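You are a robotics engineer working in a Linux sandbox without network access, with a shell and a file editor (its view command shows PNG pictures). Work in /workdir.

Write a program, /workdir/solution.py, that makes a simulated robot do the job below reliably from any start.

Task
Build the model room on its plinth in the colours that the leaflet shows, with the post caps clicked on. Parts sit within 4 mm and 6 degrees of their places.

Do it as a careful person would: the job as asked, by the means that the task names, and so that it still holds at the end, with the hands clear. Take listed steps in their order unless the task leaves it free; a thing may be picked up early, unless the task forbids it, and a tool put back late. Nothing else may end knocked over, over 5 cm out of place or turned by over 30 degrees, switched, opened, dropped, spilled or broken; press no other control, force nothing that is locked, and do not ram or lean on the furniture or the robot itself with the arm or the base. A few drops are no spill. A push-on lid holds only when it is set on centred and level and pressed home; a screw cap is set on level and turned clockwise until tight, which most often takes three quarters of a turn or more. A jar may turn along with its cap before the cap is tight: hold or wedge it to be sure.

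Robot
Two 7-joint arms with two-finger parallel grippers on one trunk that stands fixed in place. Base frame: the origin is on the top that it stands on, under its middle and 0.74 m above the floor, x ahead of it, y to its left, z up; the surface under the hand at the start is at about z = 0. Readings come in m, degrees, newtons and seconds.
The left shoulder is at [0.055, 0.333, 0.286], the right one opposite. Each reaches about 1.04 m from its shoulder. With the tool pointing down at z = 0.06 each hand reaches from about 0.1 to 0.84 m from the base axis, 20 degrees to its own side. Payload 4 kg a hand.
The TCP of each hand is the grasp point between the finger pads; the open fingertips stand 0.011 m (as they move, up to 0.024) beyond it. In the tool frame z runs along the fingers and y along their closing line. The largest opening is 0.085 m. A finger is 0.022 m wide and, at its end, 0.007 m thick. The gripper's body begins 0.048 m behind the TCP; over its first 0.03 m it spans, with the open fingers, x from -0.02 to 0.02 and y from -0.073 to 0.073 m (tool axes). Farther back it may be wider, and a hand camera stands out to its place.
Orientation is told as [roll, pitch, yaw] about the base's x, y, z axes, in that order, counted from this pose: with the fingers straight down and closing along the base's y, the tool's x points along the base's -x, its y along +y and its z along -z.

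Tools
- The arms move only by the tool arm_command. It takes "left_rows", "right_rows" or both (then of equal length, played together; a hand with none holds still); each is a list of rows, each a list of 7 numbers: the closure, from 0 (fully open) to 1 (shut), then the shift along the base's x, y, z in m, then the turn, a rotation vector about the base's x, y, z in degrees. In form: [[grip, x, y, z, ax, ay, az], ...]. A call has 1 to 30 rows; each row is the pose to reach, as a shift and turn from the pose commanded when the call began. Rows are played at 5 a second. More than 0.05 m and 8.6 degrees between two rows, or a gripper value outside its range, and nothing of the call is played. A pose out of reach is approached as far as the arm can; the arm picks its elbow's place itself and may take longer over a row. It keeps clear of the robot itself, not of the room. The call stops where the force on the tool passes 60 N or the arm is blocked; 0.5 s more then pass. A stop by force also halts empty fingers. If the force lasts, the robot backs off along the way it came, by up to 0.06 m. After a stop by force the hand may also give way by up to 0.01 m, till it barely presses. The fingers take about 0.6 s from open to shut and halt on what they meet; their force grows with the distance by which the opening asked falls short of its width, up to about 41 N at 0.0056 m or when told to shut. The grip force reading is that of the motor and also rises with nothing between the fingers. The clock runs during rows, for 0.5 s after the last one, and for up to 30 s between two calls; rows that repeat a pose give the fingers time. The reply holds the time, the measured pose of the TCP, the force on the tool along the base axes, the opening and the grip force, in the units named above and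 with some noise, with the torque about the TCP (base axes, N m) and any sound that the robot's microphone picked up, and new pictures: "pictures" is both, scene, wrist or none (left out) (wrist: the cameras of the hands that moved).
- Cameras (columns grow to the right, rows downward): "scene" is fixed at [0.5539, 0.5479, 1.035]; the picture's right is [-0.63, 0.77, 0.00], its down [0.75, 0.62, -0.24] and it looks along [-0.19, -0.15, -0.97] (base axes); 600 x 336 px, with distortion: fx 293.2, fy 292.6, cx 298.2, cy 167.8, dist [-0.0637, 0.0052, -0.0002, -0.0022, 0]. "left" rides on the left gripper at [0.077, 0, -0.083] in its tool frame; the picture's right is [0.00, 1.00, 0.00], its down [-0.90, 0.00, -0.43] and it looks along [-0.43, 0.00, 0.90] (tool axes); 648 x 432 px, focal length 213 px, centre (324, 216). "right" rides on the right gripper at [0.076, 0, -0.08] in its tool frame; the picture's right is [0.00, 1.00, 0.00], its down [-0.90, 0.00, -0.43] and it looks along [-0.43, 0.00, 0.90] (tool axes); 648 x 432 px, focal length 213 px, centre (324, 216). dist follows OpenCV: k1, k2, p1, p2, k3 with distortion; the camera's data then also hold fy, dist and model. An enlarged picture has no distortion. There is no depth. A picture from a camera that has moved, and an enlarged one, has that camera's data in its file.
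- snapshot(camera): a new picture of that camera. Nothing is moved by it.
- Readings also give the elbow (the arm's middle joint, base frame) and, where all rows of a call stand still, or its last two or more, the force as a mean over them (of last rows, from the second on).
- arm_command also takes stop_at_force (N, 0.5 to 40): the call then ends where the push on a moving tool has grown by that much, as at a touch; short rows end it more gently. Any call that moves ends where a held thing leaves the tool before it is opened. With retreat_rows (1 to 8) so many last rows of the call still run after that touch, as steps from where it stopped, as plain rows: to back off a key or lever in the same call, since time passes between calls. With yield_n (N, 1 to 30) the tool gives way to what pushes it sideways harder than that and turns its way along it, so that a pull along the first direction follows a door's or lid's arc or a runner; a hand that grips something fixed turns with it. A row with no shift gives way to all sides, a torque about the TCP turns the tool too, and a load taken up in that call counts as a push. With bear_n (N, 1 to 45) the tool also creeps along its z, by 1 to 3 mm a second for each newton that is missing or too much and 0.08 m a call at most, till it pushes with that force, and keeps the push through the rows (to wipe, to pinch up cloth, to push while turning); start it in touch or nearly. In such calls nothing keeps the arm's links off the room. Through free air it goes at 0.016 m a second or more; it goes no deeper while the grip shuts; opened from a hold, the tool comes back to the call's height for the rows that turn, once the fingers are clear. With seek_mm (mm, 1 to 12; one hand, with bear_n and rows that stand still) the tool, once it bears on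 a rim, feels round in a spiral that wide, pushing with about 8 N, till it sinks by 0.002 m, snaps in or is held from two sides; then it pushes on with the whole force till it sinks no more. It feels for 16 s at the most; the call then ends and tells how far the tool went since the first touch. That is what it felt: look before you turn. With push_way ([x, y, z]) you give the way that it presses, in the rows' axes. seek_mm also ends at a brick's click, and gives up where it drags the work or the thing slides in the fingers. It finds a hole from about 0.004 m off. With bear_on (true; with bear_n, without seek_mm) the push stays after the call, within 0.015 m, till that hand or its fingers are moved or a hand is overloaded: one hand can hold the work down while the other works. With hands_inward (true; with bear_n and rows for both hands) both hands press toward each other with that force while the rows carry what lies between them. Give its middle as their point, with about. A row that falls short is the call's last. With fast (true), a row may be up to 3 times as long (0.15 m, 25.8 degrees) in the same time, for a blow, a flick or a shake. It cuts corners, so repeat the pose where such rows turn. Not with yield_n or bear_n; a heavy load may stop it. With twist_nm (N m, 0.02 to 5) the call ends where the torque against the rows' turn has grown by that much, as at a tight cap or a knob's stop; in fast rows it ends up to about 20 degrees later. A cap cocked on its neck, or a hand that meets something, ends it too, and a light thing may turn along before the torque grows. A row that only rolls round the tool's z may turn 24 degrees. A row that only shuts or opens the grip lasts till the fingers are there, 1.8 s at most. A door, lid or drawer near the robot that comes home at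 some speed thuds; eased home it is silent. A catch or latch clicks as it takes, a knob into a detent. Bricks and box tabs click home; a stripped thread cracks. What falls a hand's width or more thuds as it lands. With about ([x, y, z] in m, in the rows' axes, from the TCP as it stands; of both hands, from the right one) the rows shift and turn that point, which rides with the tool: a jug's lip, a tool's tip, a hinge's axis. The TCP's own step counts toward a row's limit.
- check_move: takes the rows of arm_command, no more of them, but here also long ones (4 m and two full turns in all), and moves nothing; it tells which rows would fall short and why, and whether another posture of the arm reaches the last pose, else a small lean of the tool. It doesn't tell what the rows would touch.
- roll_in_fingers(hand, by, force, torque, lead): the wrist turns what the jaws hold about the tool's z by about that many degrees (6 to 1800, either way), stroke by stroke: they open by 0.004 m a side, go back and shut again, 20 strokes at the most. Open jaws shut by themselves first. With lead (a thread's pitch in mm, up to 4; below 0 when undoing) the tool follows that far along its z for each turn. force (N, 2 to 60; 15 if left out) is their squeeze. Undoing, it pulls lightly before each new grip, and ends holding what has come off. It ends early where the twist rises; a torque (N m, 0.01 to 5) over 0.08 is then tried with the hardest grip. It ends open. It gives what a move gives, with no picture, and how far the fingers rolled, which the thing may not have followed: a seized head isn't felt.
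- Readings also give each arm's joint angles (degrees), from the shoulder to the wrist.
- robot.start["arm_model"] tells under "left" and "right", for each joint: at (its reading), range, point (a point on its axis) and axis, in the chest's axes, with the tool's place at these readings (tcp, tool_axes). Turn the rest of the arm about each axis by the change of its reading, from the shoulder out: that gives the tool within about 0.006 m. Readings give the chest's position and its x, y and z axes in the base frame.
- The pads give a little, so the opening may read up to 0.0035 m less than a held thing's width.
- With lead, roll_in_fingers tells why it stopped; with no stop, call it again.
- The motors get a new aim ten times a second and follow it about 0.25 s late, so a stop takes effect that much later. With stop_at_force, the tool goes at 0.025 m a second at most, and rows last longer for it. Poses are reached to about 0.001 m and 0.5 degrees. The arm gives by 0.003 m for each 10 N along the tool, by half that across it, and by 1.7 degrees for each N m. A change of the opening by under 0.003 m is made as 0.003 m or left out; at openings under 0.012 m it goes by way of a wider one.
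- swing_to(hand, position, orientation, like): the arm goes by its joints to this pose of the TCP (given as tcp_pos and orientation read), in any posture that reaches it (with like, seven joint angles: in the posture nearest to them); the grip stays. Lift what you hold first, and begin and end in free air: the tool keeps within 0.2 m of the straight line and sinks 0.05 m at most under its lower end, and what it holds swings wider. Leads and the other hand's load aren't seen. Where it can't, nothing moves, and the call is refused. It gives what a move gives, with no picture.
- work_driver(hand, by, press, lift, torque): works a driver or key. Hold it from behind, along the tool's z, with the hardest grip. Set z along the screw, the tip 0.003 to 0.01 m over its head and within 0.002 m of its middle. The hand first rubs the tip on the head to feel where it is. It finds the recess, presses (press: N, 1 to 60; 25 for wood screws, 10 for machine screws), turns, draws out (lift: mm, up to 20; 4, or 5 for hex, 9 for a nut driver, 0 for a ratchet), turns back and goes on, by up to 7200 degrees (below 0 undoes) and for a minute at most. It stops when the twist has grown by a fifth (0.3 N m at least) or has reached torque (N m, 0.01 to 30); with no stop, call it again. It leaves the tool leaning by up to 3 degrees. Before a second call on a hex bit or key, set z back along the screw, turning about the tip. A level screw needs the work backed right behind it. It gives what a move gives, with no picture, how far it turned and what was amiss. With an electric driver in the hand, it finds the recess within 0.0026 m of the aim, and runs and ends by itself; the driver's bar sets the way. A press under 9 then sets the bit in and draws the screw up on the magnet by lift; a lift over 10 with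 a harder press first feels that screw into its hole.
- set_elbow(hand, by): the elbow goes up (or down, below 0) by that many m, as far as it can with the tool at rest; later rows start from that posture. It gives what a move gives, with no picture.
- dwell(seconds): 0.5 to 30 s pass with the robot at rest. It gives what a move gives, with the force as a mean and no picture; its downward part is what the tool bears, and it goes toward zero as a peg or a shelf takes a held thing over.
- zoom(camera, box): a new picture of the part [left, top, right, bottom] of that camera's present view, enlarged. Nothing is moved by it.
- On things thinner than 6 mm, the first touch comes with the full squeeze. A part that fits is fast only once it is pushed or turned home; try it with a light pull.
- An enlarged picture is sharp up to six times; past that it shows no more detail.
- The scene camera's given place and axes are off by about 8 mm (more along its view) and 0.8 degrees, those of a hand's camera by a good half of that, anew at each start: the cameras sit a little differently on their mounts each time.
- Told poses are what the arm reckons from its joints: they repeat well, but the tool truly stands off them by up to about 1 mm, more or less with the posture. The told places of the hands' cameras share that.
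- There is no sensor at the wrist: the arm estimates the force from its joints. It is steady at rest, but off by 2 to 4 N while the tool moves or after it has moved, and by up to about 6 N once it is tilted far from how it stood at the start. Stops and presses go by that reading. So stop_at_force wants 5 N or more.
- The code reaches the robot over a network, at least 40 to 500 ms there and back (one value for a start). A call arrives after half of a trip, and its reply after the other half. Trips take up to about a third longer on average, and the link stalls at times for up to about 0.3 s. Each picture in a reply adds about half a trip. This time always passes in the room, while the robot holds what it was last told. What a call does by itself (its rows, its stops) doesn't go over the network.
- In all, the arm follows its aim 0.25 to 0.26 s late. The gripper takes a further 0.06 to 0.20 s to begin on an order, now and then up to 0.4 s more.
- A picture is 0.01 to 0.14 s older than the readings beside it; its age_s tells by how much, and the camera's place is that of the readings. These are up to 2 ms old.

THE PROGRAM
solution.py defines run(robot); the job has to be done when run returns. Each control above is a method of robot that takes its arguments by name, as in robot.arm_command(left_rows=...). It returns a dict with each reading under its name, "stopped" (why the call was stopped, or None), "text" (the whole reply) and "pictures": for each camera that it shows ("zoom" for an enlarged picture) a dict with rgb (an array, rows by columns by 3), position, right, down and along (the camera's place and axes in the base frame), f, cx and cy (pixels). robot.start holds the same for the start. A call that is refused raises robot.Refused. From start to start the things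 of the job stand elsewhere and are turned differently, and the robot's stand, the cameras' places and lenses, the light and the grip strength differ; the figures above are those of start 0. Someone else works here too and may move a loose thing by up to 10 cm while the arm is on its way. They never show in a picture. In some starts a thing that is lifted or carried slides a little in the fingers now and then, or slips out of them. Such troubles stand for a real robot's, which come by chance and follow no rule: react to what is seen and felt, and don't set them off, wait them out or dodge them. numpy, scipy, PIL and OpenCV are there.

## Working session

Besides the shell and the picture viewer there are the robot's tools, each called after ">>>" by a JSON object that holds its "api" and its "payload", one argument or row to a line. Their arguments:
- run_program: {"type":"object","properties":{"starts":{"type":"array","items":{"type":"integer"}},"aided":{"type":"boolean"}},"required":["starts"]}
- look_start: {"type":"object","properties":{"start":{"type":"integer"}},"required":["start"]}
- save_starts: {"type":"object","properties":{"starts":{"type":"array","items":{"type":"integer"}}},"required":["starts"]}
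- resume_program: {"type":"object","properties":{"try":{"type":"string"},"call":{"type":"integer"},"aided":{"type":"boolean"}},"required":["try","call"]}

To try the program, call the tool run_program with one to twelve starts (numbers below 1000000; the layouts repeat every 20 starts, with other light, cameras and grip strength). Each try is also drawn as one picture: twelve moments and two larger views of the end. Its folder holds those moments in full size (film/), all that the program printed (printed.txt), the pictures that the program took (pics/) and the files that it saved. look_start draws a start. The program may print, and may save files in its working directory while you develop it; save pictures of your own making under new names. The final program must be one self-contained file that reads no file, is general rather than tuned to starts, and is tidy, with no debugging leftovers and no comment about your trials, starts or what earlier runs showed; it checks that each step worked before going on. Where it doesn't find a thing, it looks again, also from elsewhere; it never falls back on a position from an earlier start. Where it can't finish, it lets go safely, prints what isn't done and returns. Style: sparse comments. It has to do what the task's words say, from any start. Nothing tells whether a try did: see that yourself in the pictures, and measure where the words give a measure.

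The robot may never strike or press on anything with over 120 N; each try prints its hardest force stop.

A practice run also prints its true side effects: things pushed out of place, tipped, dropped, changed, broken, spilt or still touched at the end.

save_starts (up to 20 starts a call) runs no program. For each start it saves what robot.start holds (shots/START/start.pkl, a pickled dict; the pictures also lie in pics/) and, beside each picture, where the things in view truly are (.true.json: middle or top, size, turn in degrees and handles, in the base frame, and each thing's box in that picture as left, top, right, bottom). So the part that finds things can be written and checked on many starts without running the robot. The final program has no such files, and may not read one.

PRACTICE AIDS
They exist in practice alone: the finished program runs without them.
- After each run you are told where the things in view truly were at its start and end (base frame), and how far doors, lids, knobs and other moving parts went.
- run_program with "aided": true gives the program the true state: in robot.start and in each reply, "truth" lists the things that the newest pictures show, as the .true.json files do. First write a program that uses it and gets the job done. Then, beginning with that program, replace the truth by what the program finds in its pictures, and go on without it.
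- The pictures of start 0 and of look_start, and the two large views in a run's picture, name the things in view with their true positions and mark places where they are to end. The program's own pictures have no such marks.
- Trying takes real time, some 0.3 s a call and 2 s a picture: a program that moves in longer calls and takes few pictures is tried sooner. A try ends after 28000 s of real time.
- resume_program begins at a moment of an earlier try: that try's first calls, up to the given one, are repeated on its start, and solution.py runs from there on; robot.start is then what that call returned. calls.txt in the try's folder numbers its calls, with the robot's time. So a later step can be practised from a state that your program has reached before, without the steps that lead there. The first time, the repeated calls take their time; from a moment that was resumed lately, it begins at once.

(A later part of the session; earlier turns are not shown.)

```bash
cd /workdir && cat dev/src/p7*
```

```text
# ---------------------------------------------------------------- building

ASIDES = [frame(np.array([x, y, 0]) * MM) for x, y in ((0, 0), (0, 0), (0, 0.6), (0, -0.6), (0.8, 0), (-0.8, 0))]


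def posts_of(target):
    """The names of the posts that a part at this place of the plinth goes between or onto."""
    return [name for name, shape, T in STEPS if shape is POST and np.linalg.norm((T - target)[:2, 3]) < 0.08]


def entry_height(shape, target):
    """How far over its seat a part first meets what it goes into."""
    if shape is POST:
        return TENON
    return POST_TOP + (shape is CAP) * PEG.size[2] + shape.size[2] / 2 - target[2, 3]


Thing = collections.namedtuple('Thing', 'shape pose')


class Builder(Bench):
    def __init__(self, robot):
        super().__init__(robot)
        self.shunned = []
        self.station = self.grasped = self.lost = self.lent = self.released = None
        self.tops = {name: np.r_[T[:2, 3], POST_TOP] for name, shape, T in STEPS if shape is POST}

    def seat(self, shape, target):
        """Where a part ends and where it enters, with the posts standing as they were seen."""
        seat = self.plinth @ target
        entry = shifted(seat, entry_height(shape, target) * Z)
        if shape is not POST:
            tops = [apply(self.plinth, self.tops[name]) for name in posts_of(target)]
            entry[:2, 3] = np.mean(tops, 0)[:2]
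            if shape is CAP:
                seat[:2, 3] = entry[:2, 3]
            else:
                entry[:3, :3] = turn(Z, (heading(tops[1] - tops[0]) - heading(seat[:3, 0]) + 90) % 180 - 90) @ seat[:3, :3]
        return seat, entry

    def best_setting(self, shape, target, tool, width):
        """Cost, flip and height of release for putting a part in its place with the tool at this pose on it."""
        seat = self.seat(shape, target)[0]
        room, best = self.room().around(seat[:3, 3]), (np.inf, None, 0)
        for flip in shape.flips[::2 if shape is CAP else 1]:
            T = seat @ flip @ tool
            if T[2, 2] < -0.6 and abs(T[2, 1]) < 0.2:
                for early in (0, 0.008, 0.016, 0.024, 0.034) if shape.size[0] > 0.1 else (0,):
                    if early / 0.02 < best[0]:
                        cost = room.strain(self.arm, shifted(T, early * Z), width + 8 * MM, rises=(0, 0.015, 0.04, 0.07))
                        best = min(best, (cost + early / 0.02, flip, early), key=lambda option: option[0])
        return best

    def locate(self, shape):
        """A loose part of this shape, freshly seen from close by; one that got lost on the way comes first."""
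        for again in range(4):
            tried = []
            fits = sorted(self.loose + self.leads, key=lambda fit: np.interp(
                apart(fit.pose, self.plinth[:3, 3]), (0.1, 0.14, 0.38, 0.6), (-1, 0, 0, 0.8)) - fit.quality)
            known = [fit for fit in fits if fit.shape is shape or (fit.shape.colour == shape.colour and fit.quality < 0.7)]
            if again and shape.kind in PANELS:
                known += [fit for fit in fits if fit.shape.kind in PANELS and fit.quality > 0.55]
            for place in [self.lost] * (self.lost is not None) + [fit.pose[:3, 3] for fit in known]:
                if len(tried) < 4 and all(np.linalg.norm((place - p)[:2]) > 0.06 for p in tried):
                    tried.append(place)
                    self.inspect(place, LOOKOUT + 0.07 * (again % 2))
                    self.lost = None
                    near = [thing for thing in self.loose
                            if thing.shape is shape and thing.quality > 0.65 and apart(thing.pose, place) < 0.08]
                    if near:
                        return max(near, key=lambda thing: thing.quality - 3 * apart(thing.pose, place))
            if not any(thing.shape is shape and thing.quality > 0.65 for thing in self.loose) or again:
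                self.sweep()
        raise Trouble(f'no {shape.colour} {shape.kind} was found')

    def drag(self, T, shift, force):
        """Presses with the shut fingers at this pose and slides what lies under them."""
        arm = self.arm
        arm.opening = 0.0
        self.travel(shifted(T, 0.018 * Z))
        if arm.touch(shifted(T, -0.008 * Z)):
            arm.move(arm.aim, shifted(arm.aim, shift), step=0.005, bear_n=force, push_way=[0, 0, -1])
        arm.move(shifted(arm.aim, 0.04 * Z), step=0.01)

    def pull_plinth(self):
        """Slides the plinth outward where it stands too near the arm to be worked on."""
        clutter = self.clutter()
        for _ in range(4):
            self.station = self.plinth
            shift, room = choose_shift(self.arm, self.plinth, clutter, self.loose), self.room()
            if np.linalg.norm(shift) < 0.016:
                return
            spots = [self.plinth[:3, 3] + DECK * Z + ahead * unit(shift) for ahead in (0.075, 0.06, 0.04)]
            cost, T = cheapest((cost + 0.3 * i, T) for i, spot in enumerate(spots) for cost, T in [choose_touch(self.arm, room, spot)])
            if cost == np.inf:
                raise Trouble('the plinth is out of reach')
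            self.drag(T, shift, 20)
            self.plinth = shifted(self.plinth, shift)
            self.find_plinth()

    def plinth_strayed(self):
        return gap(self.plinth, self.station)[0] > 0.015

    def pick(self, thing, pose, grip, opening, spread=None):
        """Closes the fingers on a part, after a last look at it."""
        arm, shape = self.arm, thing.shape
        T = pose @ grip.tool
        way = approach(T)
        overlap = (apply(pose, shape.skin) @ way).max() - (apply(T, arm.skin(opening)[0]) @ way).min()
        rise = overlap + 0.012
        arm.opening = opening
        self.travel(shifted(T, rise * way))
        self.shunned.append(T)
        view = self.look(outline(shape, pose, 0.012))
        if spread is None:
            upright = np.abs(pose[2, :3]) > 0.7
            spread = leeway(np.where(upright, 0.5, 4), np.where(upright & (shape is not CAP), 3, 0.3))
        fit = Fit(shape, pose, [view], spread, self.screens(thing) + PLINTH.boxes.at(self.plinth), (6, 4) + FINE)
        if fit.count > 15 and (fit.quality < 0.4 or gap(fit.pose, pose)[0] > 2 * spread[:3].max()):
            raise Trouble(f'the {shape.kind} is not where it was')
        T = fit.pose @ grip.tool
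        arm.reach(shifted(T, rise * way))
        if arm.touch(T) and gap(arm.pose, T)[0] > np.clip(overlap - 4 * MM, 2 * MM, 8 * MM):
            arm.move(shifted(arm.aim, rise * way))
            raise Trouble(f'the fingers met something beside the {shape.kind}')
        if abs(arm.grip() - grip.width + 1 * MM) > 3 * MM:
            arm.open(opening)
            arm.move(shifted(arm.aim, rise * way))
            raise Trouble(f'the fingers did not close on the {shape.kind}')
        self.shunned.pop()
        self.grasped = inv(arm.pose) @ fit.pose
        self.held = shape, self.grasped

    def meeting(self, roll=0):
        """The helper's pose when a part changes hands: level, and pointing at the working arm's side."""
        side = np.sign(self.arm.shoulder[1])
        return frame((self.arm.shoulder[0] + 0.32, 0.1 * side, 0.28), turn(Y, roll) @ axes(-side * X, side * Y))

    def best_handover(self, shape, tool, width):
        """Cost, helper's pose and helper's grip for passing on a part that is held with the tool at this pose on it."""
        options, width_there = [], shape.size[1] + 0.03
        for roll in range(-135, 136, 45):
            H = self.meeting(roll)
            hand = Room((finger_boxes(width_there) + palm_boxes(width_there) + self.helper.rigid).at(H))
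            for grip in helper_grips(shape) if self.helper.ease(H) > 5 else ():
                T = H @ inv(grip) @ tool
                if T[2, 2] < -0.6:
                    options.append((hand.strain(self.arm, T, width + 0.016), H, grip))
        return cheapest(options)

    def hand_over(self):
        """Passes the part to the helper, which turns it upright."""
        arm, helper, shape = self.arm, self.helper, self.held[0]
        cost, H, grip = (*self.best_handover(shape, inv(self.held[1]), arm.width), None)[:3]
        if cost == np.inf:
            raise Trouble(f'the {shape.kind} cannot be passed on')
        self.travel(H @ inv(grip) @ inv(self.held[1]))
        helper.opening = shape.size[1] + 0.03
        self.travel(H @ frame(-0.1 * Z), helper)
        self.measure_hold([self.look(outline(shape, arm.pose @ self.held[1], 0.014))])
        H = arm.pose @ self.held[1] @ grip
        helper.reach(H @ frame(-0.04 * Z))
        helper.feel(H, 7)
        if abs(helper.grip() - shape.size[1] + 1 * MM) > 3 * MM:
            helper.open(WIDE_OPEN / 2 + 0.01)
            raise Trouble(f'the other hand did not get the {shape.kind}')
        self.lent, self.held = (shape, inv(helper.pose) @ arm.pose @ self.held[1]), None
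        arm.open(arm.width + 0.014)
        arm.reach(shifted(arm.aim, 0.08 * approach(arm.aim)), step=0.02)

    def take_back(self, target):
        helper, (shape, hold) = self.helper, self.lent
        helper.reach(self.meeting())
        self.other_hand = helper.front() + helper.rigid.at(helper.pose)
        thing = Thing(shape, helper.pose @ hold)
        plan = self.plan_grip(thing, lambda grip: self.best_setting(shape, target, grip.tool, grip.width)[0])
        if not plan:
            raise Trouble(f'the {shape.kind} cannot be taken back')
        self.pick(thing, *plan[1:], leeway((4, 2, 6), (1, 4, 2)) if shape is not POST else leeway((4, 2, 6), (1, 4, 1)))
        helper.open(helper.width + 0.02)

    def withdraw_helper(self):
        helper = self.helper
        self.lent, self.other_hand = None, Boxes()
        if helper.aim[2, 2] > -0.5:
            helper.open(helper.width + 0.02)
            helper.move(helper.aim @ frame(-0.09 * Z), step=0.02)
        self.park(helper)

    def best_rest(self, tool, width):
        """Cost and tool pose for setting a cap down on the plinth's floor: nearly upright, or else squarely on its side."""
        room, options = self.room().around(self.plinth[:3, 3]), []
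        cap, fingers = apply(inv(tool), CAP.skin), self.arm.skin(width)[0]
        for yaw, pitch, spot in itertools.product(range(0, 360, 30), range(-66, 67, 4), (0.015, 0.04)):
            R = tool_down(yaw, pitch)
            tilt = angle(R @ tool[2, :3], Z)
            if tilt < 32 or 85 < tilt < 91:
                place = apply(self.plinth, np.array([spot, -spot, DECK])) - R @ inv(tool)[:3, 3] * (1, 1, 0)
                height = max(0.5 * MM - (cap @ R[2]).min(), 2 * MM - (fingers @ R[2]).min())
                options.append(((tilt / 20) ** 2 if tilt < 32 else 9, frame(place + height * Z, R)))
        best = np.inf, None
        for cost, T in sorted(options, key=lambda option: option[0]):
            if cost < best[0]:
                best = cheapest([best, (cost + room.strain(self.arm, T, width + 8 * MM), T)])
        return best

    def set_down(self):
        arm = self.arm
        cost, T = self.best_rest(inv(self.held[1]), arm.width)
        if cost == np.inf:
            raise Trouble('the cap cannot be set down')
        self.travel(shifted(T, 0.02 * Z))
        arm.feel(T, 7)
        self.lost = (arm.pose @ self.held[1])[:3, 3]
        self.let_go()

    def measure_hold(self, views, height=None):
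        """Finds how the part sits in the fingers now; it may have slid or swivelled. A touch tells its height."""
        shape, tool = self.held[0], self.arm.pose
        pose, closing = tool @ self.grasped, np.abs(self.grasped[1, :3]) > 0.7
        if height is not None:
            pose[2, 3] = height
        upright, pads = np.abs(pose[2, :3]) > 0.7, self.arm.tip() - 0.011 * tool[:3, 2]
        slack = 0.7 if shape.kind in GROOVED else 1.5
        spread = leeway(np.where(closing, 1, np.where(upright, 2 * slack if height is None else 0.3, slack)), np.where(closing, 4, 0.4))
        fits = []
        for slides, swivels, enough in (((0, 4, 8, 13), (0, -5, 5, -12, 12), 0.65),
                                        ((0, 8, 16), (0, -10, 10, -22, 22, -32, 32, -44, 44), 0.42)):
            for slid, swivel in itertools.product(slides if height is None else (0,), swivels):
                start = turned(shifted(pose, -slid * MM * Z), turn(tool[:3, 1], swivel), pads)
                fits.append(Fit(shape, start, views, spread, self.structure() + self.other_hand, (4,) + FINE,
                                pivot=apply(inv(start), pads)))
            fit = max(fits, key=lambda fit: fit.match - np.dot(gap(fit.pose, pose), (6, 0.004)))
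            if fit.match > (0.8 if shape.kind in PANELS else enough):
                self.held = shape, inv(tool) @ fit.pose
                return fit
        raise Askew(f'the {shape.kind} has shifted too far in the fingers')

    def measure_pegs(self, names, views, held=Boxes()):
        """Finds the tops of the posts, which may lean in their sockets."""
        for name in names:
            guess = self.plinth @ frame(self.tops[name])
            fit = Fit(PEG, guess, views, leeway((2, 2, 0.1), 0.01), self.screens(name) + held, (4,) + FINE)
            if fit.score > 0.55 and fit.count > 20:
                self.tops[name] = apply(inv(self.plinth), fit.pose[:3, 3])

    def measure_all(self, target, detail, height=None):
        """Looks at the held part and its place together; False if the plinth is not where it was."""
        shape, hold = self.held
        whole = np.vstack([outline(shape, self.arm.pose @ hold, 0.014), outline(PLINTH, self.plinth, 0)])
        views = [self.look(whole), self.look(detail)]
        self.measure_hold(views, height)
        held = shape.boxes.at(self.arm.pose @ self.held[1]).grown(0.5 * MM)
        if not self.track_plinth(views, held=held):
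            return False
        if shape is not POST:
            self.measure_pegs(posts_of(target), views, held)
        return True

    def tool_poses(self, target, flip):
        """The tool with the held part at its seat and at its entry."""
        return [T @ flip @ inv(self.held[1]) for T in self.seat(self.held[0], target)]

    def hover(self, target, flip):
        """Where the held part waits to go in: a panel or rail over the floor, against which its ends show well."""
        entry, shape = self.tool_poses(target, flip)[1], self.held[0]
        if shape.kind not in GROOVED:
            return shifted(entry, (0.028 if shape is CAP else 0.02) * Z)
        inward = self.plinth[:3, :3] @ unit(target[:3, 3] * (-1, -1, 0))
        options = [shifted(entry, 0.028 * Z + aside * inward) for aside in (0.045, 0.03, 0)]
        return max(options, key=lambda T: self.arm.ease(T) > 2)

    def line_up(self, target, flip):
        """Holds the part ready to go in, going by pictures that show both it and its entry."""
        arm, shape = self.arm, self.held[0]
        for _ in range(6):
            self.travel(self.hover(target, flip))
            seen = np.vstack([outline(shape, T, 0.014) for T in (arm.pose @ self.held[1], self.seat(shape, target)[1])])
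            if shape.kind in GROOVED:
                ahead = (seen - arm.pose[:3, 3]) @ unit(arm.pose[:3, 0] * (1, 1, 0))
                seen = seen[ahead > np.median(ahead)]
            if not self.measure_all(target, seen):
                self.find_plinth()
                continue
            distance, degrees = gap(self.hover(target, flip), arm.pose)
            if distance < 8 * MM and degrees < 2.5:
                return
        raise Trouble(f'the {shape.kind} could not be lined up')

    def plant(self, target, flip):
        """Stands the post beside its socket, where it can be measured best, and feels it in from there."""
        arm = self.arm
        entry = self.tool_poses(target, flip)[1]
        beside = shifted(entry, -4 * MM * unit(entry[:3, 0] * (1, 1, 0)))
        arm.reach(shifted(beside, 0.014 * Z))
        if not arm.touch(shifted(beside, -0.03 * Z)):
            return False
        rim = (self.seat(POST, target)[1] @ flip @ inv(self.grasped))[2, 3]
        if arm.pose[2, 3] > rim - 5 * MM:
            rim, foot = arm.pose[2, 3], self.plinth @ shifted(target, (DECK + 0.01 - target[2, 3]) * Z)
            if not self.measure_all(target, outline(CAP, foot, 0.012), target[2, 3] + TENON):
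                return False
            entry = self.tool_poses(target, flip)[1]
            arm.move(shifted(arm.aim, 0.009 * Z), shifted(entry, 0.006 * Z), shifted(entry, 0.002 * Z), step=0.004)
        arm.seek()
        return rim - arm.pose[2, 3] > 0.009

    def slide_in(self, target, flip, early):
        """Lowers a panel or rail down the grooves; False if it catches."""
        seat, entry = self.tool_poses(target, flip)
        total = entry[2, 3] - seat[2, 3]
        depths = np.r_[-0.016, -0.011, 0.005, 0.011, 0.017, np.arange(0.032, total - early - 0.01, 0.02)]
        depths = np.r_[depths, total - (early or np.arange(0.006, -0.012, -0.004))]
        poses = [blend(entry, seat, np.clip(depth / total, 0, 1)) for depth in depths]
        poses = [shifted(T, (entry[2, 3] - depth - T[2, 3]) * Z) for T, depth in zip(poses, depths)]
        self.arm.reach(poses[0])
        self.arm.sink(poses[1:])
        return self.arm.pose[2, 3] - seat[2, 3] < early + 0.014

    def set_on(self, target, flip):
        """Lowers a cap onto its peg; False if it stands on top of the peg or meets nothing."""
        seat, entry = self.tool_poses(target, flip)
        self.arm.reach(shifted(entry, 0.016 * Z))
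        heights = np.r_[0.019, np.arange(0.008, -0.012, -0.003)]
        return not self.arm.sink([shifted(seat, height * Z) for height in heights]) and self.arm.pose[2, 3] < seat[2, 3] + 5 * MM

    def let_go(self):
        arm = self.arm
        arm.open(arm.width + 9 * MM)
        self.held = None
        arm.move(shifted(arm.aim, 0.045 * approach(arm.aim)), step=0.015)

    def put(self, target):
        """Lowers the held part into its place and lets go; tells whether it was let go before it was home."""
        arm, shape = self.arm, self.held[0]
        for aside in ASIDES:
            cost, flip, early = self.best_setting(shape, target, inv(self.held[1]), arm.width)
            if cost == np.inf:
                raise Trouble(f'the hand has no room to put the {shape.kind} in')
            self.line_up(target, flip)
            flip = flip @ aside
            if self.plant(target, flip) if shape is POST else (
                    self.set_on(target, flip) if shape is CAP else self.slide_in(target, flip, early)):
                self.let_go()
                return early > 0
            arm.move(shifted(arm.aim, (self.tool_poses(target, flip)[1][2, 3] + 0.02 - arm.aim[2, 3]) * Z), step=0.008)
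        raise Askew(f'the {shape.kind} would not go in')

    def survey(self):
        """Views of the model from three sides."""
        region = np.vstack([outline(PLINTH, shifted(self.plinth, z * Z), 0) for z in (0, 0.16)])
        views = self.circle(self.plinth[:3, 3], region)
        if not self.track_plinth(views):
            self.find_plinth()
            views = self.circle(self.plinth[:3, 3], None)
        return views

    def find_in_place(self, name, shape, target, views):
        """The part's pose on the plinth, if it is at its place or straight over it."""
        seat, screens = self.plinth @ target, self.screens(name) + PLINTH.boxes.at(self.plinth)
        if shape is CAP:
            heights = (0, 0.005)
        else:
            heights = (0, 0.008) if shape is POST else np.arange(0, 0.05, 0.008)
        fits = [Fit(shape, shifted(seat, h * Z), views, leeway((2, 2, 4), 3), screens, (5,) + FINE) for h in heights]
        fit = max(fits, key=lambda fit: fit.quality - 3 * gap(fit.pose, seat)[0])
        pose = inv(self.plinth) @ fit.pose
        off, tilt = np.linalg.norm((pose - target)[:2, 3]), angle(pose[:3, 2], Z)
        if fit.quality > 0.55 and off < (6 if shape is CAP else 3) * MM and tilt < 12:
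            return pose
        if shape is POST:
            peg = Fit(PEG, self.plinth @ frame(self.tops[name]), views, leeway((2, 2, 1), 0.01), screens, (4,) + FINE)
            if peg.score > 0.7 and peg.count > 30 and abs(peg.pose[2, 3] - POST_TOP) < 2 * MM:
                return target
        return None

    def press_home(self, shape, target, pose):
        """Pushes a part down with the shut fingers; tells how much too high it is then."""
        arm = self.arm
        home, top = (apply(self.plinth @ T, shape.size / 2 * Z) for T in (target, pose))
        cost, T = choose_touch(arm, self.room().around(home), home)
        if cost == np.inf:
            raise Trouble(f'the hand has no room to press the {shape.kind} home')
        T = shifted(T, (top - home) * (1, 1, 0))
        arm.opening = 0.0
        self.travel(shifted(T, (top[2] - home[2] + 0.014) * Z))
        if not arm.touch(shifted(T, -0.007 * Z)):
            raise Trouble(f'the fingers did not meet the {shape.kind}')
        if shape is CAP and arm.tip()[2] - home[2] > 5 * MM:
            return arm.tip()[2] - home[2]
        return arm.press(50 if shape is CAP else 12, home) - home[2]

    def plan_grip(self, thing, *purposes):
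        """A grip for the first purpose that has one; if need be, with a finger all but on a tray."""
        for tray_height, purpose in itertools.product((TRAY, BARE_TRAY, 0.0), purposes):
            room = self.room(thing).around(thing.pose[:3, 3], tray_height)
            plan = choose_grip(self.arm, room, thing.shape, thing.pose, purpose, self.shunned)
            if plan:
                return plan
        return None

    def take_up(self, shape, target):
        """Lifts a loose part: so that it can go straight to its place, or else so that it can be turned."""
        def straight(grip):
            return self.best_setting(shape, target, grip.tool, grip.width)[0]

        def turning(grip):
            return (self.best_rest(grip.tool, grip.width) if shape is CAP else self.best_handover(shape, grip.tool, grip.width))[0]

        thing = self.locate(shape)
        plan = self.plan_grip(thing, straight, turning)
        if not plan:
            raise Trouble(f'the hand has no room to take the {shape.kind}')
        self.pick(thing, *plan[1:])
        self.loose.remove(thing)
        self.arm.move(shifted(self.arm.aim, 0.028 * Z), step=0.01)

    def fetch(self, shape, target):
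        """Ends with a part in the hand, held so that it can be put in its place."""
        for _ in range(4):
            if self.helper.holding:
                self.take_back(target)
                self.withdraw_helper()
            if not self.held:
                if self.plinth_strayed():
                    self.sweep()
                    self.pull_plinth()
                self.take_up(shape, target)
            if self.best_setting(shape, target, inv(self.held[1]), self.arm.width)[0] < np.inf:
                return
            if self.plinth_strayed():
                raise Askew(f'the plinth has moved to where the {shape.kind} cannot go in')
            self.set_down() if shape is CAP else self.hand_over()
        raise Trouble(f'the {shape.kind} could not be turned')

    def settle(self, name, shape, target, early):
        """Checks a part that was let go, and pushes it home where it needs that."""
        views = self.survey()
        pose = self.find_in_place(name, shape, target, views)
        if pose is None:
            self.released = None
            raise Trouble(f'the {shape.kind} is not in its place')
        if shape is CAP or (shape is not POST and (early or pose[2, 3] - target[2, 3] > 1.5 * MM)):
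            proud = self.press_home(shape, target, pose)
            if shape is CAP and proud < 2.5 * MM and not self.link.clicks:
                self.press_home(shape, target, target)
            if proud > 2.5 * MM and not (shape is CAP and self.link.clicks):
                self.released = None
                raise Trouble(f'the {shape.kind} does not go home')
        self.built[name] = shape, target
        if shape is not CAP:
            self.measure_pegs([post for post in self.tops if post in self.built], views)

    def do(self, name, shape, target):
        if self.released is None:
            self.fetch(shape, target)
            self.link.clicks = 0
            self.released = self.put(target)
            self.lost = apply(self.plinth, target[:3, 3])
        self.settle(name, shape, target, self.released)
        self.released = self.lost = None

    def put_aside(self, arm):
        """Lays what the hand holds on a bare patch of table."""
        spots = level_grid(self.plinth[:3, 3], 0.46, 0.02, 0).reshape(-1, 3)
        spots = np.array([p for p in spots if 0.27 < self.arm.radius(p) < 0.62 and 0.27 < arm.radius(p) < 0.7
                          and min(other.radius(p) for other in (self.arm, self.helper) if other is not arm) > 0.42])
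        space = np.minimum(cKDTree(self.clutter()).query(spots)[0], PLINTH.boxes.at(self.plinth).distance(spots))
        spot = spots[np.argmax(np.minimum(space, 0.13) - 0.05 * np.linalg.norm(spots - arm.aim[:3, 3], axis=1))]
        T = frame(spot + 0.03 * Z, tool_down(arm.azimuth(spot) + 180))
        self.travel(shifted(T, 0.29 * Z), arm)
        arm.reach(shifted(T, 0.14 * Z))
        arm.touch(T)
        arm.open(WIDE_OPEN)
        self.held, self.lent, self.lost, self.other_hand = None, None, spot, Boxes()
        arm.reach(shifted(T, 0.2 * Z))

    def recover(self, afresh):
        """After a trouble: notes where a dropped part may be and lifts the hands clear; afresh, it empties them too."""
        arm, helper = self.arm, self.helper
        if self.held and not arm.holding:
            self.lost, self.held = arm.pose[:3, 3], None
        if self.lent and not helper.holding and not self.held:
            self.lost = helper.pose[:3, 3]
        if self.held or not helper.holding:
            self.withdraw_helper()
        if not self.held:
            arm.open(arm.width + 9 * MM)
        arm.move(shifted(arm.aim, np.clip(LOOKOUT - arm.aim[2, 3], 0.03 * (arm.aim[2, 3] < 0.36), 1) * Z), step=0.02)
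        if afresh and helper.holding:
            self.park(arm)
            self.put_aside(helper)
            self.park(helper)
        elif afresh and self.held:
            self.put_aside(arm)
        if afresh and any(apart(thing.pose, self.plinth[:3, 3]) < 0.14 for thing in self.loose):
            self.inspect(self.plinth[:3, 3])

    def persist(self, name, step, attempts):
        """Tries a step until it works; False if it never does."""
        trouble = None
        for attempt in range(attempts):
            try:
                if trouble:
                    self.recover(isinstance(trouble, Askew) or attempt % 3 == 0)
                step()
                return True
            except Trouble as fresh:
                trouble = fresh
                print(f'{name}: {trouble}')
        return False

    def check(self):
        """Looks the model over, rights caps that lean, and forgets what is not in its place."""
        for last in (False, False, True):
            views = self.survey()
            poses = {name: self.find_in_place(name, shape, target, views) if shape.kind in ('wall', 'cap') else target
                     for name, (shape, target) in self.built.items()}
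            leaning = [name for name, pose in poses.items()
                       if pose is not None and self.built[name][0] is CAP and gap(pose, self.built[name][1])[0] > 3 * MM]
            if last or not leaning:
                self.built = {name: part for name, part in self.built.items() if poses[name] is not None}
                return
            for name in leaning:
                self.press_home(*self.built[name], poses[name])

    def leave(self):
        if self.held or self.helper.holding:
            self.recover(True)
        for arm in (self.helper, self.arm):
            self.park(arm)


def run(robot):
    job = Builder(robot)
    if job.persist('looking round', job.set_up, 3):
        job.persist('plinth', job.pull_plinth, 2)
        for step in STEPS:
            if not job.persist(step[0], functools.partial(job.do, *step), 12):
                break
        job.persist('last check', job.check, 2)
    job.persist('hands', job.leave, 3)
    missing = [name for name, _, _ in STEPS if name not in job.built]
    print('Not done: ' + ', '.join(missing) if missing else 'The model room is built.')
```

```bash
cd /workdir && cat dev/src/p6* dev/src/p5*
```

```text
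# ---------------------------------------------------------------- looking round the table

LOOKOUT = 0.205
BORDER = Boxes.spans((-95, 95, 61, 95, 0, 22), (-95, -61, -95, 95, 0, 22), (87, 95, -95, 95, 0, 22), (-95, 95, -95, -87, 0, 22))
ON_TABLE = leeway((25, 25, 0.4), (0.05, 0.05, 8))
FINE = (3, 2, 1.2, 1.2)


def outline(shape, pose, margin):
    return Boxes((0, 0, 0), shape.size / 2 + margin).at(pose).corners()[0]


def level_grid(middle, reach, step, height):
    ticks = np.arange(-reach, reach, step)
    return np.stack(np.meshgrid(ticks + middle[0], ticks + middle[1], [height]), -1)[:, :, 0]


def levelled(pose):
    """The pose, turned so that its axis nearest to the vertical is vertical."""
    axis = pose[:3, np.abs(pose[2, :3]).argmax()]
    return turned(pose, swing(axis, Z * np.sign(axis[2])), pose[:3, 3])


class Bench:
    """The arms, and what is known of the plinth and the parts."""

    def __init__(self, robot):
        self.link = Link(robot)
        self.arm, self.helper = Arm(self.link, 'left'), Arm(self.link, 'right')
        self.plinth = None
        self.built, self.loose, self.leads = {}, [], []
        self.stands, self.other_hand, self.trays = Boxes(), Boxes(), ()
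        self.held, self.sweeps, self.overview = None, 0, []

    def look(self, points=None, arm=None):
        arm = arm or self.arm
        if points is None:
            picture = self.link.call('snapshot', camera=arm.side)['pictures'][arm.side]
        else:
            picture = self.link.call('zoom', camera=arm.side, box=arm.camera.frame_box(arm.pose, points))['pictures']['zoom']
        return View(picture, arm.camera, arm.front())

    def structure(self, without=None):
        return sum((shape.boxes.at(self.plinth @ T) for name, (shape, T) in self.built.items() if name != without), Boxes())

    def screens(self, without=None):
        """All known things but the plinth and one loose or built part."""
        return sum((thing.shape.boxes.at(thing.pose) for thing in self.loose if thing is not without),
                   self.structure(without) + self.other_hand)

    def room(self, without=None):
        boxes = self.stands + TRUNK
        for arm in (self.arm, self.helper):
            boxes += sum((Boxes(arm.shoulder * (1, 1, 0.5), (0.06, 0.025, 0.2), turn(Z, a)) for a in range(0, 180, 45)), Boxes())
        if self.plinth is not None:
            boxes += PLINTH.boxes.at(self.plinth) + self.screens(without)
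        return Room(boxes, cKDTree(self.trays) if len(self.trays) else None)

    def travel(self, goal, arm=None):
        """Up, across at the lowest clear height, and down to the goal."""
        arm = arm or self.arm
        if arm.twisted() and self.helper.aim[2, 2] < -0.5 and gap(arm.aim, goal)[0] > 0.012:
            arm.untwist()
        start, winding = arm.aim, arm.winding(arm.aim, goal)
        distance, degrees = gap(start, goal)
        if distance < 0.012 and degrees < 6:
            return arm.reach(goal)
        points = np.vstack([skin[::2] for skin in arm.skin(max(arm.opening, arm.width))])
        if self.held and arm is self.arm:
            part = apply(self.held[1], self.held[0].skin)
            points = np.vstack([points, part, part - 0.015 * goal[2, :3]])
        height, room = max(start[2, 3], goal[2, 3]), self.room()
        route = arm.route(*(shifted(T, (height - T[2, 3]) * Z) for T in (start, goal)), winding)
        lift, floor = 0.0, 0.08 if np.linalg.norm((start - goal)[:2, 3]) > 0.06 else 0.03
        for T in route:
            low = apply(T, points)
            low = low[low[:, 2] < min(low[:, 2].min() + 0.15, 0.2)]
            while len(low) and lift < 0.3 and (low[:, 2].min() + lift < floor or room.distance(low + lift * Z) < 0.012):
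                lift += 0.01
        route = [shifted(T, lift * Z) for T in route]
        arm.move(shifted(start, (height + lift - start[2, 3]) * Z), *route, goal)
        if np.any(np.greater(gap(arm.pose, goal), (5 * MM, 3))):
            raise Trouble(f'the {arm.side} hand did not get where it was sent')
        arm.raise_elbow()

    def vantage(self, place, yaw, height=LOOKOUT):
        """The hand over the place, or as near to that as it can be; at yaw 0 the camera is on the far side."""
        arm = self.arm
        out = arm.azimuth(place)
        p = arm.shoulder * (1, 1, 0) + np.clip(arm.radius(place), 0.22, 0.64) * bearing(out) + height * Z
        return frame(kept_off(p, np.zeros(3), 0.15), tool_down(out + 180 + yaw))

    def circle(self, place, points, yaws=(-115, 0, 115), height=LOOKOUT):
        """Views of the points from several sides."""
        views, roll = [], self.arm.posture(self.arm.aim)[2]
        for yaw in sorted(yaws, reverse=roll < 0):
            self.travel(self.vantage(place, yaw, height))
            views.append(self.look(points))
        return views

    def park(self, arm):
        yaw = np.clip(-arm.posture(arm.aim)[2], -120, 120)
        self.travel(frame(arm.shoulder * (1, 1, 0) + (0.3, 0, 0.33), tool_down(180 + yaw)), arm)

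    def spot_plinth(self):
        """A first idea of where the plinth is."""
        pictures, arms = self.link.robot.start['pictures'], (self.arm, self.helper)
        views = [View(pictures[arm.side], arm.camera, arm.front()) for arm in arms]
        views.append(View(pictures['scene'], Camera(pictures['scene'])))
        for out in (0, 30, -30, None):
            guesses = [guess for view in views for guess in plinth_guesses(view) if guess[0] > 0.64]
            if guesses:
                return max(guesses, key=lambda guess: guess[0])[1]
            for arm in arms if out is not None else ():
                self.travel(frame(arm.shoulder * (1, 1, 0) + 0.34 * bearing(out) + 0.3 * Z, tool_down(out + 180)), arm)
            views = [self.look(arm=arm) for arm in arms]
        raise Trouble('the plinth is nowhere in sight')

    def set_up(self):
        """Picks the working arm, finds its camera's true place and colour cast on the plinth, and surveys the table."""
        place = self.spot_plinth()[:3, 3]
        self.arm, self.helper = sorted((self.arm, self.helper), key=lambda arm: arm.radius(place))
        self.park(self.helper)
        for _ in range(4):
            self.travel(self.vantage(place, np.clip(-self.arm.posture(self.arm.aim)[2], -90, 90), 0.27))
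            guesses = plinth_guesses(self.look())
            if not guesses:
                continue
            place = guesses[0][1][:3, 3]
            views = self.circle(place, outline(PLINTH, guesses[0][1], 0.02), (-135, -45, 45, 135))
            fit = Fit(PLINTH, guesses[0][1], views, ON_TABLE, reach=(16, 12, 9, 7, 5) + FINE, camera=self.arm.camera)
            if fit.score > 0.75:
                break
            self.arm.camera.error = np.eye(4)
        else:
            raise Trouble('the plinth could not be measured')
        self.plinth = fit.pose
        balance_on_plinth(views, self.plinth)
        self.sweep(views)

    def sweep(self, plinth_views=()):
        """Looks over the table, each time from other places, and notes where parts seem to be."""
        arm, centre = self.arm, self.plinth[:3, 3]
        span, outward = (54, 80, 45, 100)[self.sweeps % 4], 0.04 * (self.sweeps % 3)
        ends = np.clip(arm.azimuth(centre) + np.array([-span, span]), *sorted((-72 * arm.mirror, 110 * arm.mirror)))
        ends = sorted(ends, key=lambda out: abs(out - arm.azimuth(arm.aim[:3, 3])))
        self.sweeps += 1
        self.overview = []
        for i, out in enumerate(np.linspace(*ends, 1 + round(np.ptp(ends) / 18))):
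            radius = max(arm.radius(centre), 0.25) + (0.09 + outward) * (i % 2 == self.sweeps % 2)
            self.travel(self.vantage(arm.shoulder + radius * bearing(out), 0, 0.26))
            self.overview.append(self.look())
        if plinth_views:
            self.plinth = Fit(PLINTH, self.plinth, plinth_views + self.overview, ON_TABLE, reach=FINE, camera=arm.camera).pose
        self.leads = [fit for fit in self.detect(self.overview, centre, 0.5)
                      if fit.quality > 0.25 and 0.09 < arm.radius(fit.pose[:3, 3]) < 0.8 and fit.pose[0, 3] > -0.1
                      and apart(self.helper.aim, fit.pose[:3, 3]) > 0.2]
        for lead in self.leads:
            fresh = all(gap(lead.pose, thing.pose)[0] > 0.02 for thing in self.loose)
            if fresh and lead.quality > 0.75 and self.rests(lead) and not self.over_plinth(lead):
                self.loose.append(lead)

    def clutter(self):
        """Points round the plinth where the last sweep did not show bare table, or where a part lies."""
        cells, plinth = level_grid(self.plinth[:3, 3], 0.52, 4 * MM, 0), PLINTH.boxes.at(self.plinth)
        taken = share_seen(self.overview, 'table', cells, self.screens() + plinth) < 0.3
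        cells = cells[ndimage.binary_opening(taken, np.ones((3, 3)))]
        parts = [apply(thing.pose, thing.shape.skin) * (1, 1, 0) for thing in self.loose]
        points = np.vstack([cells[plinth.distance(cells) > 0.012], *parts])
        return points[plinth.distance(points) > 5 * MM]

    def detect(self, views, centre, radius, hints=()):
        """Fits for all that looks like a loose part, best first."""
        known = self.structure()
        shapes = [shape for shape in PARTS if shape is GREY or any(shape is s and name not in self.built for name, s, _ in STEPS)]
        hull = Hull(views, {shape.colour for shape in shapes}, centre, radius, BORDER.at(self.plinth) + known)
        known += PLINTH.boxes.at(self.plinth)
        things = candidates(hull, shapes) + [[(hint.shape, hint.pose)] for hint in hints if hint.shape in shapes]
        fits = sorted((best_fit(guesses, views, known) for guesses in things), key=lambda fit: -fit.quality)
        kept = []
        for fit in fits:
            taken = sum((other.shape.boxes.at(other.pose) for other in kept), known)
            clearance = taken.distance(apply(fit.pose, fit.shape.skin))
            separate = np.mean(clearance < 1 * MM) < 0.45 and np.mean(clearance < -1.5 * MM) < 0.12
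            twin = fit.shape.kind in PANELS and any(other.shape is fit.shape and gap(other.pose, fit.pose)[0] < 0.1 for other in kept)
            if separate and not twin and (fit.shape is not CAP or taken.distance(fit.pose[None, :3, 3]) > 3 * MM):
                kept.append(fit)
        return kept

    def inspect(self, place, height=LOOKOUT):
        """A close look at the parts round a place."""
        region = np.array([(x, y, z) for x in (-0.11, 0.11) for y in (-0.11, 0.11) for z in (0, 0.1)]) + place * (1, 1, 0)
        views = self.circle(place, region, height=height)
        self.track_plinth(views, needed=False)
        hints = [thing for thing in self.loose + self.leads if apart(thing.pose, place) < 0.1]
        found = [fit for fit in self.detect(views, place, 0.17, hints)
                 if fit.quality > 0.4 and (apart(fit.pose, place) < 0.1 or not self.over_plinth(fit))]
        self.leads = [lead for lead in self.leads if apart(lead.pose, place) > 0.05]
        self.loose = [thing for thing in self.loose if thing not in hints
                      and all(gap(thing.pose, fit.pose)[0] > 0.02 for fit in found)] + found
        for i, thing in enumerate(self.loose):
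            if thing in found:
                self.loose[i] = self.refine(thing, views)
        self.loose = [thing for thing in self.loose if self.rests(thing)
                      and thing.quality > max({CAP: 0.7, GREY: 0}.get(thing.shape, 0.55), 0.7 * self.over_plinth(thing))]
        for thing in self.loose:
            if thing.shape is POST and thing.pose[2, 2] > 0.99 and self.stands.distance(thing.pose[None, :3, 3]) > 0.07:
                self.stands += Boxes.spans((-19, 19, -19, 19, -90, -64)).at(thing.pose)
        cells = level_grid(place, 0.1, 2 * MM, TRAY)
        tray = ndimage.uniform_filter(share_seen(views, 'tray', cells, self.screens()), 3) > 0.6
        self.trays = cells[ndimage.binary_opening(tray, np.ones((4, 4)))][:, :2]

    def rests(self, thing):
        """Whether there is anything that could bear the part up; if not, it was only seen by mistake."""
        points = apply(thing.pose, thing.shape.skin)
        return points[:, 2].min() < 0.034 or self.screens(thing).distance(points).min() < 3 * MM

    def over_plinth(self, thing):
        """There the model's own white edges may pass for a part."""
        return np.abs(apply(inv(self.plinth), thing.pose[:3, 3])[:2]).max() < 0.1

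    def refine(self, thing, views):
        """The part's pose with its neighbours taken into account; level, if that fits as well."""
        screens, shape = self.screens(thing) + PLINTH.boxes.at(self.plinth), thing.shape
        guesses = cap_guesses(thing.pose[:3, 3]) if shape is CAP else [thing.pose]
        free = max((Fit(shape, T, views, leeway(8, 15), screens) for T in guesses),
                   key=lambda fit: fit.quality - angle(fit.pose[:3, 2], Z) / 1000)
        flat = frame(free.pose[:3, 3]) if shape is CAP else levelled(free.pose)
        level = Fit(shape, flat, views, leeway(5, np.where(np.abs(flat[2, :3]) > 0.9, 5, 0.05)), screens, (5,) + FINE)
        return level if level.quality > free.quality - (0.025 if shape is CAP else 0.18) else free

    def track_plinth(self, views, needed=True, held=Boxes()):
        """Follows the plinth, which is loose; True if it is where it was thought to be."""
        fit = Fit(PLINTH, self.plinth, views, ON_TABLE, self.screens() + held, (7, 5) + FINE)
        if fit.score > 0.5 and fit.count > 60:
            if needed or gap(fit.pose, self.plinth)[0] > 2 * MM:
                self.plinth = fit.pose
            return True
        return False

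    def find_plinth(self):
        """Looks for a plinth that has moved, with what stands on it."""
        was = self.plinth
        near = sorted(itertools.product((0, -0.025, 0.025), (0, -0.025, 0.025), (0, -16, 16, -32, 32)), key=np.linalg.norm)
        for yaw, height in ((0, 0.3), (90, 0.33), (-90, 0.33)):
            self.travel(self.vantage(was[:3, 3], yaw, height))
            view = self.look()
            held = self.held[0].boxes.at(self.arm.pose @ self.held[1]) if self.held else Boxes()
            seeds = [was] + [T @ frame(R=turn(Z, a)) for _, T in plinth_guesses(view)[:5] for a in range(0, 360, 90)]
            for x, y, degrees in near:
                for seed in (T for T in seeds if gap(T, was)[0] < 0.25):
                    guess = shifted(seed, (x, y, 0)) @ frame(R=turn(Z, degrees))
                    for reach in ((14, 10, 7, 5, 3), (5,) + FINE):
                        fit = Fit(PLINTH, guess, [view], ON_TABLE, self.structure().at(guess @ inv(was)) + held, reach)
                        guess = fit.pose
                    if fit.score > 0.7 and fit.count > 100 and self.corner_fits(fit.pose, [view], held):
                        self.plinth = fit.pose
                        return
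        raise Trouble('the plinth was not found again')

    def corner_fits(self, pose, views, held):
        """Whether the plinth shows its wide borders where this pose has them, not a quarter turn on."""
        poses = [pose @ frame(R=turn(Z, a)) for a in range(0, 360, 90)]
        scores = [Fit(PLINTH, T, views, ON_TABLE, self.structure().at(T @ inv(self.plinth)) + held, FINE).score for T in poses]
        return np.argmax(scores) == 0


# ---------------------------------------------------------------- choosing how to hold a part

TRAY, BARE_TRAY = 9.5 * MM, 7 * MM  # with its ribs, and without


def cheapest(options):
    return min(options, key=lambda option: option[0], default=(np.inf, None))


class Room:
    """What a hand has to keep clear of: boxes, the table, and patches of tray near the work."""

    def __init__(self, boxes, trays=None, tray_height=TRAY):
        self.boxes, self.trays, self.tray_height = boxes, trays, tray_height

    def around(self, point, tray_height=TRAY):
        return Room(self.boxes.near(point, 0.4), self.trays, tray_height)

    def height(self, points):
        above = points[:, 2].copy()
        low = above < TRAY + 4 * MM
        if self.trays and low.any():
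            above[low] -= self.tray_height * (self.trays.query(points[low, :2])[0] < 2.5 * MM)
        return above.min()

    def distance(self, points, limit=0.03):
        low, high = points.min(0) - limit, points.max(0) + limit
        extent = np.einsum('nij,nj->ni', np.abs(self.boxes.R), self.boxes.half)
        least = limit
        for i in np.flatnonzero(np.all((self.boxes.centre + extent > low) & (self.boxes.centre - extent < high), 1)):
            near = points[np.all(np.abs(points - self.boxes.centre[i]) < extent[i] + least, 1)]
            if len(near):
                least = min(least, Boxes(self.boxes.centre[i], self.boxes.half[i], self.boxes.R[i]).distance(near).min())
        return least

    def strain(self, arm, T, opening, way=Z, rises=(0, 0.02, 0.05)):
        """The cost of bringing the hand to this pose along the way; infinite where it cannot be there."""
        ease = arm.ease(T)
        if ease < 1:
            return np.inf
        fingers, body = (apply(T, points) for points in arm.skin(opening))
        if self.height(fingers) < 1.2 * MM or body[:, 2].min() < 12 * MM:
            return np.inf
        slack = 1.0
        for rise in rises:
            slack = min(slack, 2 * (self.distance(fingers + rise * way) - 1.2 * MM), self.distance(body + rise * way) - 5 * MM)
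            if slack < 0:
                return np.inf
        ease = min(ease, arm.ease(shifted(T, 0.1 * way)))
        if ease < 1:
            return np.inf
        return (2 * np.exp(-slack / (4 * MM)) + 2 * np.exp(-ease / 6) + 2 * ramp(body[:, 2].min(), 0.05, 0.012)
                + (angle(T[:3, 2], -Z) / 30) ** 2)


class Grip:
    def __init__(self, shape, R, spot, bite, width):
        self.width, self.across = width * MM, abs(R[2, 1]) > 0.5
        tip = fingertip(self.width)
        self.tool = frame(np.array(spot) * MM + (bite * MM - tip) * R[:, 2], R)
        pad = np.array([(x, self.width / 2 - 1.2 * MM, z) for x in np.arange(-10, 11, 2) * MM
                        for z in tip - np.arange(0.5, 37, 1) * MM])
        self.touch = np.count_nonzero(shape.boxes.distance(apply(self.tool, pad)) < 0)
        self.cost = 0.0


@functools.cache
def grips(shape):
    """Ways to hold the shape, best first; its flips give the others."""
    length, thickness, height = shape.size / MM
    pitches = [p * s for p in (0, 5, 10, 15, 20, 25, 32, 40, 48, 56) for s in (1, -1)][1:]
    steep = [p * s for p in range(65, 160, 10) for s in (1, -1)]
    if shape is CAP:
        ways = itertools.product(pitches + steep, [(0, 0, -2)], (7.5, 6, 4.5, 3, 1.5, 0, -1.5))
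    elif shape is POST:
        ways = itertools.product(pitches + steep[:8], [(0, 0, z) for z in (44, 20, 0)], (24, 16, 9, 5, 2))
    elif shape is RAIL:
        ways = itertools.product(pitches[:15], [(x, 0, 0) for x in (0, -15, 15, -30, 30)], (5, 3.5, 2, 0.5, -1, -2.5))
    else:
        spots = [(x, 0, height / 2 - 12) for x in (0, -12, 12, -25, 25, -45, 45)]
        ways = list(itertools.product(pitches + steep[:6], spots, (18, 11, 4, 0) if shape.kind == 'wall' else (13, 10, 4, 1, -2)))
        ways += itertools.product((150, 165, 180, 195, 210), [(0, 0, 12 - height / 2)], (10, 4))
    found = [Grip(shape, tool_down(0, pitch), spot, bite, thickness) for pitch, spot, bite in ways]
    if length > 100:
        ways = itertools.product((0, 180), pitches[:11], (0, -18, 18, -45, 45), (9, 6, 4.5, 3, 1.6, 0.5, -1.5, -3.3))
        found += [Grip(shape, turn(X, 90) @ tool_down(yaw, pitch), (x, 0, 0), bite, height) for yaw, pitch, x, bite in ways]
    for across in (False, True):
        family = [grip for grip in found if grip.across == across and grip.touch]
        for grip in family:
            share = grip.touch / max(other.touch for other in family)
            middle = grip.tool[:3, 3] + 0.012 * grip.tool[:3, 2]
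            lever = abs(middle[0]) / {'wall': 0.004, 'dado': 0.008}.get(shape.kind, 0.025)
            grip.cost = -3 * np.log(share) + lever + (shape is POST) * abs(middle[2] - 0.032) / 0.04
            if shape.kind == 'wall':  # a swivel shows only while the camera sees the wall's end face
                grip.cost += 2 * ramp(abs(apply(grip.tool, np.array([77, 0, -83]) * MM)[0]) - length / 2 * MM, 0.025, 0.01)
    return sorted((grip for grip in found if grip.touch > 8), key=lambda grip: grip.cost)


def helper_grips(shape):
    """Holds on an end of a part, with the part upright when the hand is level and its camera is underneath."""
    if shape is POST:
        grip = Grip(shape, axes(Y, X), (0, 0, -42), 10, 22)
    else:
        grip = Grip(shape, axes(Y, X), (-65, 0, 0), 36, shape.size[1] / MM)
    return [flip @ grip.tool for flip in shape.flips]


def approach(T):
    """The way out from a grip: as nearly upward as the pads allow."""
    return unit(Z - T[2, 1] * T[:3, 1])


def choose_touch(arm, room, point):
    """The cheapest (cost, tool pose) with the shut fingertips on the point."""
    leans = [np.eye(3)] + [turn(bearing(arm.azimuth(point) + side), by) for by in (12, 24) for side in range(0, 360, 90)]
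    turns = [lean @ tool_down(yaw) for lean in leans for yaw in range(0, 360, 15)]
    options = [frame(point - fingertip(0) * R[:, 2], R) for R in turns]
    return cheapest((room.strain(arm, shifted(T, 6 * MM * Z), 0) + gap(T, arm.aim)[1] / 180 + angle(T[:3, 2], -Z) / 6, T)
                    for T in options)


def choose_shift(arm, plinth, clutter, parts):
    """The shortest way for the plinth, clear of the clutter, to where the hand has room over the model and beside it."""
    places = apply(plinth, np.array([T[:3, 3] for _, _, T in STEPS[:5]]))
    middles = np.reshape([part.pose[:3, 3] * (1, 1, 0) for part in parts], (-1, 3))
    base = PLINTH.boxes.at(plinth)
    clutter = clutter[base.distance(clutter) < 0.21]

    def cost(shift):
        cramped = max(0, *(least - arm.radius(p + shift) for least, p in zip((0.225, 0.225, 0.225, 0.252, 0.252), places)))
        to_model = np.linalg.norm((middles[:, None] - places - shift)[..., :2], axis=2).min(1)
        crowded = np.maximum(0.08 - to_model, 0.042 - base.distance(middles - shift)).clip(0).sum()
        return 5 * cramped + 2 * crowded + np.linalg.norm(shift)

    options = [(cost(np.zeros(3)), np.zeros(3))]
    for degrees in range(-88, 89, 4):
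        for shift in np.arange(0.01, 0.2, 0.004)[:, None] * bearing(arm.azimuth(plinth[:3, 3]) + degrees):
            if np.count_nonzero(base.distance(clutter - shift) < 5 * MM) > 2:
                break
            options.append((cost(shift), shift))
    return cheapest(options)[1]


def choose_grip(arm, room, shape, pose, afterwards, shunned):
    """The cheapest (cost, pose of the part, grip, opening) for which afterwards(grip) has a finite cost too."""
    options = []
    for flip in shape.flips:
        for grip in grips(shape):
            T = pose @ flip @ grip.tool
            if T[2, 2] < -0.5 and abs(T[2, 1]) < 0.8:
                options.append((grip.cost + (np.degrees(np.arccos(min(1, -T[2, 2]))) / 30) ** 2, len(options), flip, grip, T))
    best, later = None, {}
    for bound, _, flip, grip, T in sorted(options):
        if best and bound >= best[0]:
            break
        if later.get(grip, 0) + bound >= (best[0] if best else np.inf):
            continue
        cost, opening = min((room.strain(arm, T, opening, approach(T)) + extra, opening) for extra, opening in (
            (0, min(grip.width + 16 * MM, WIDE_OPEN)), (1, grip.width + 8 * MM)))
        if cost == np.inf or room.height(apply(T, arm.skin(grip.width)[0])) < 1.2 * MM:
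            continue
        if grip not in later:
            later[grip] = afterwards(grip)
        cost += grip.cost + later[grip] + sum(3.0 for S in shunned if np.all(np.less(gap(S, T), (12 * MM, 25))))
        if cost < (best[0] if best else np.inf):
            best = cost, pose @ flip, grip, opening
    return best
```

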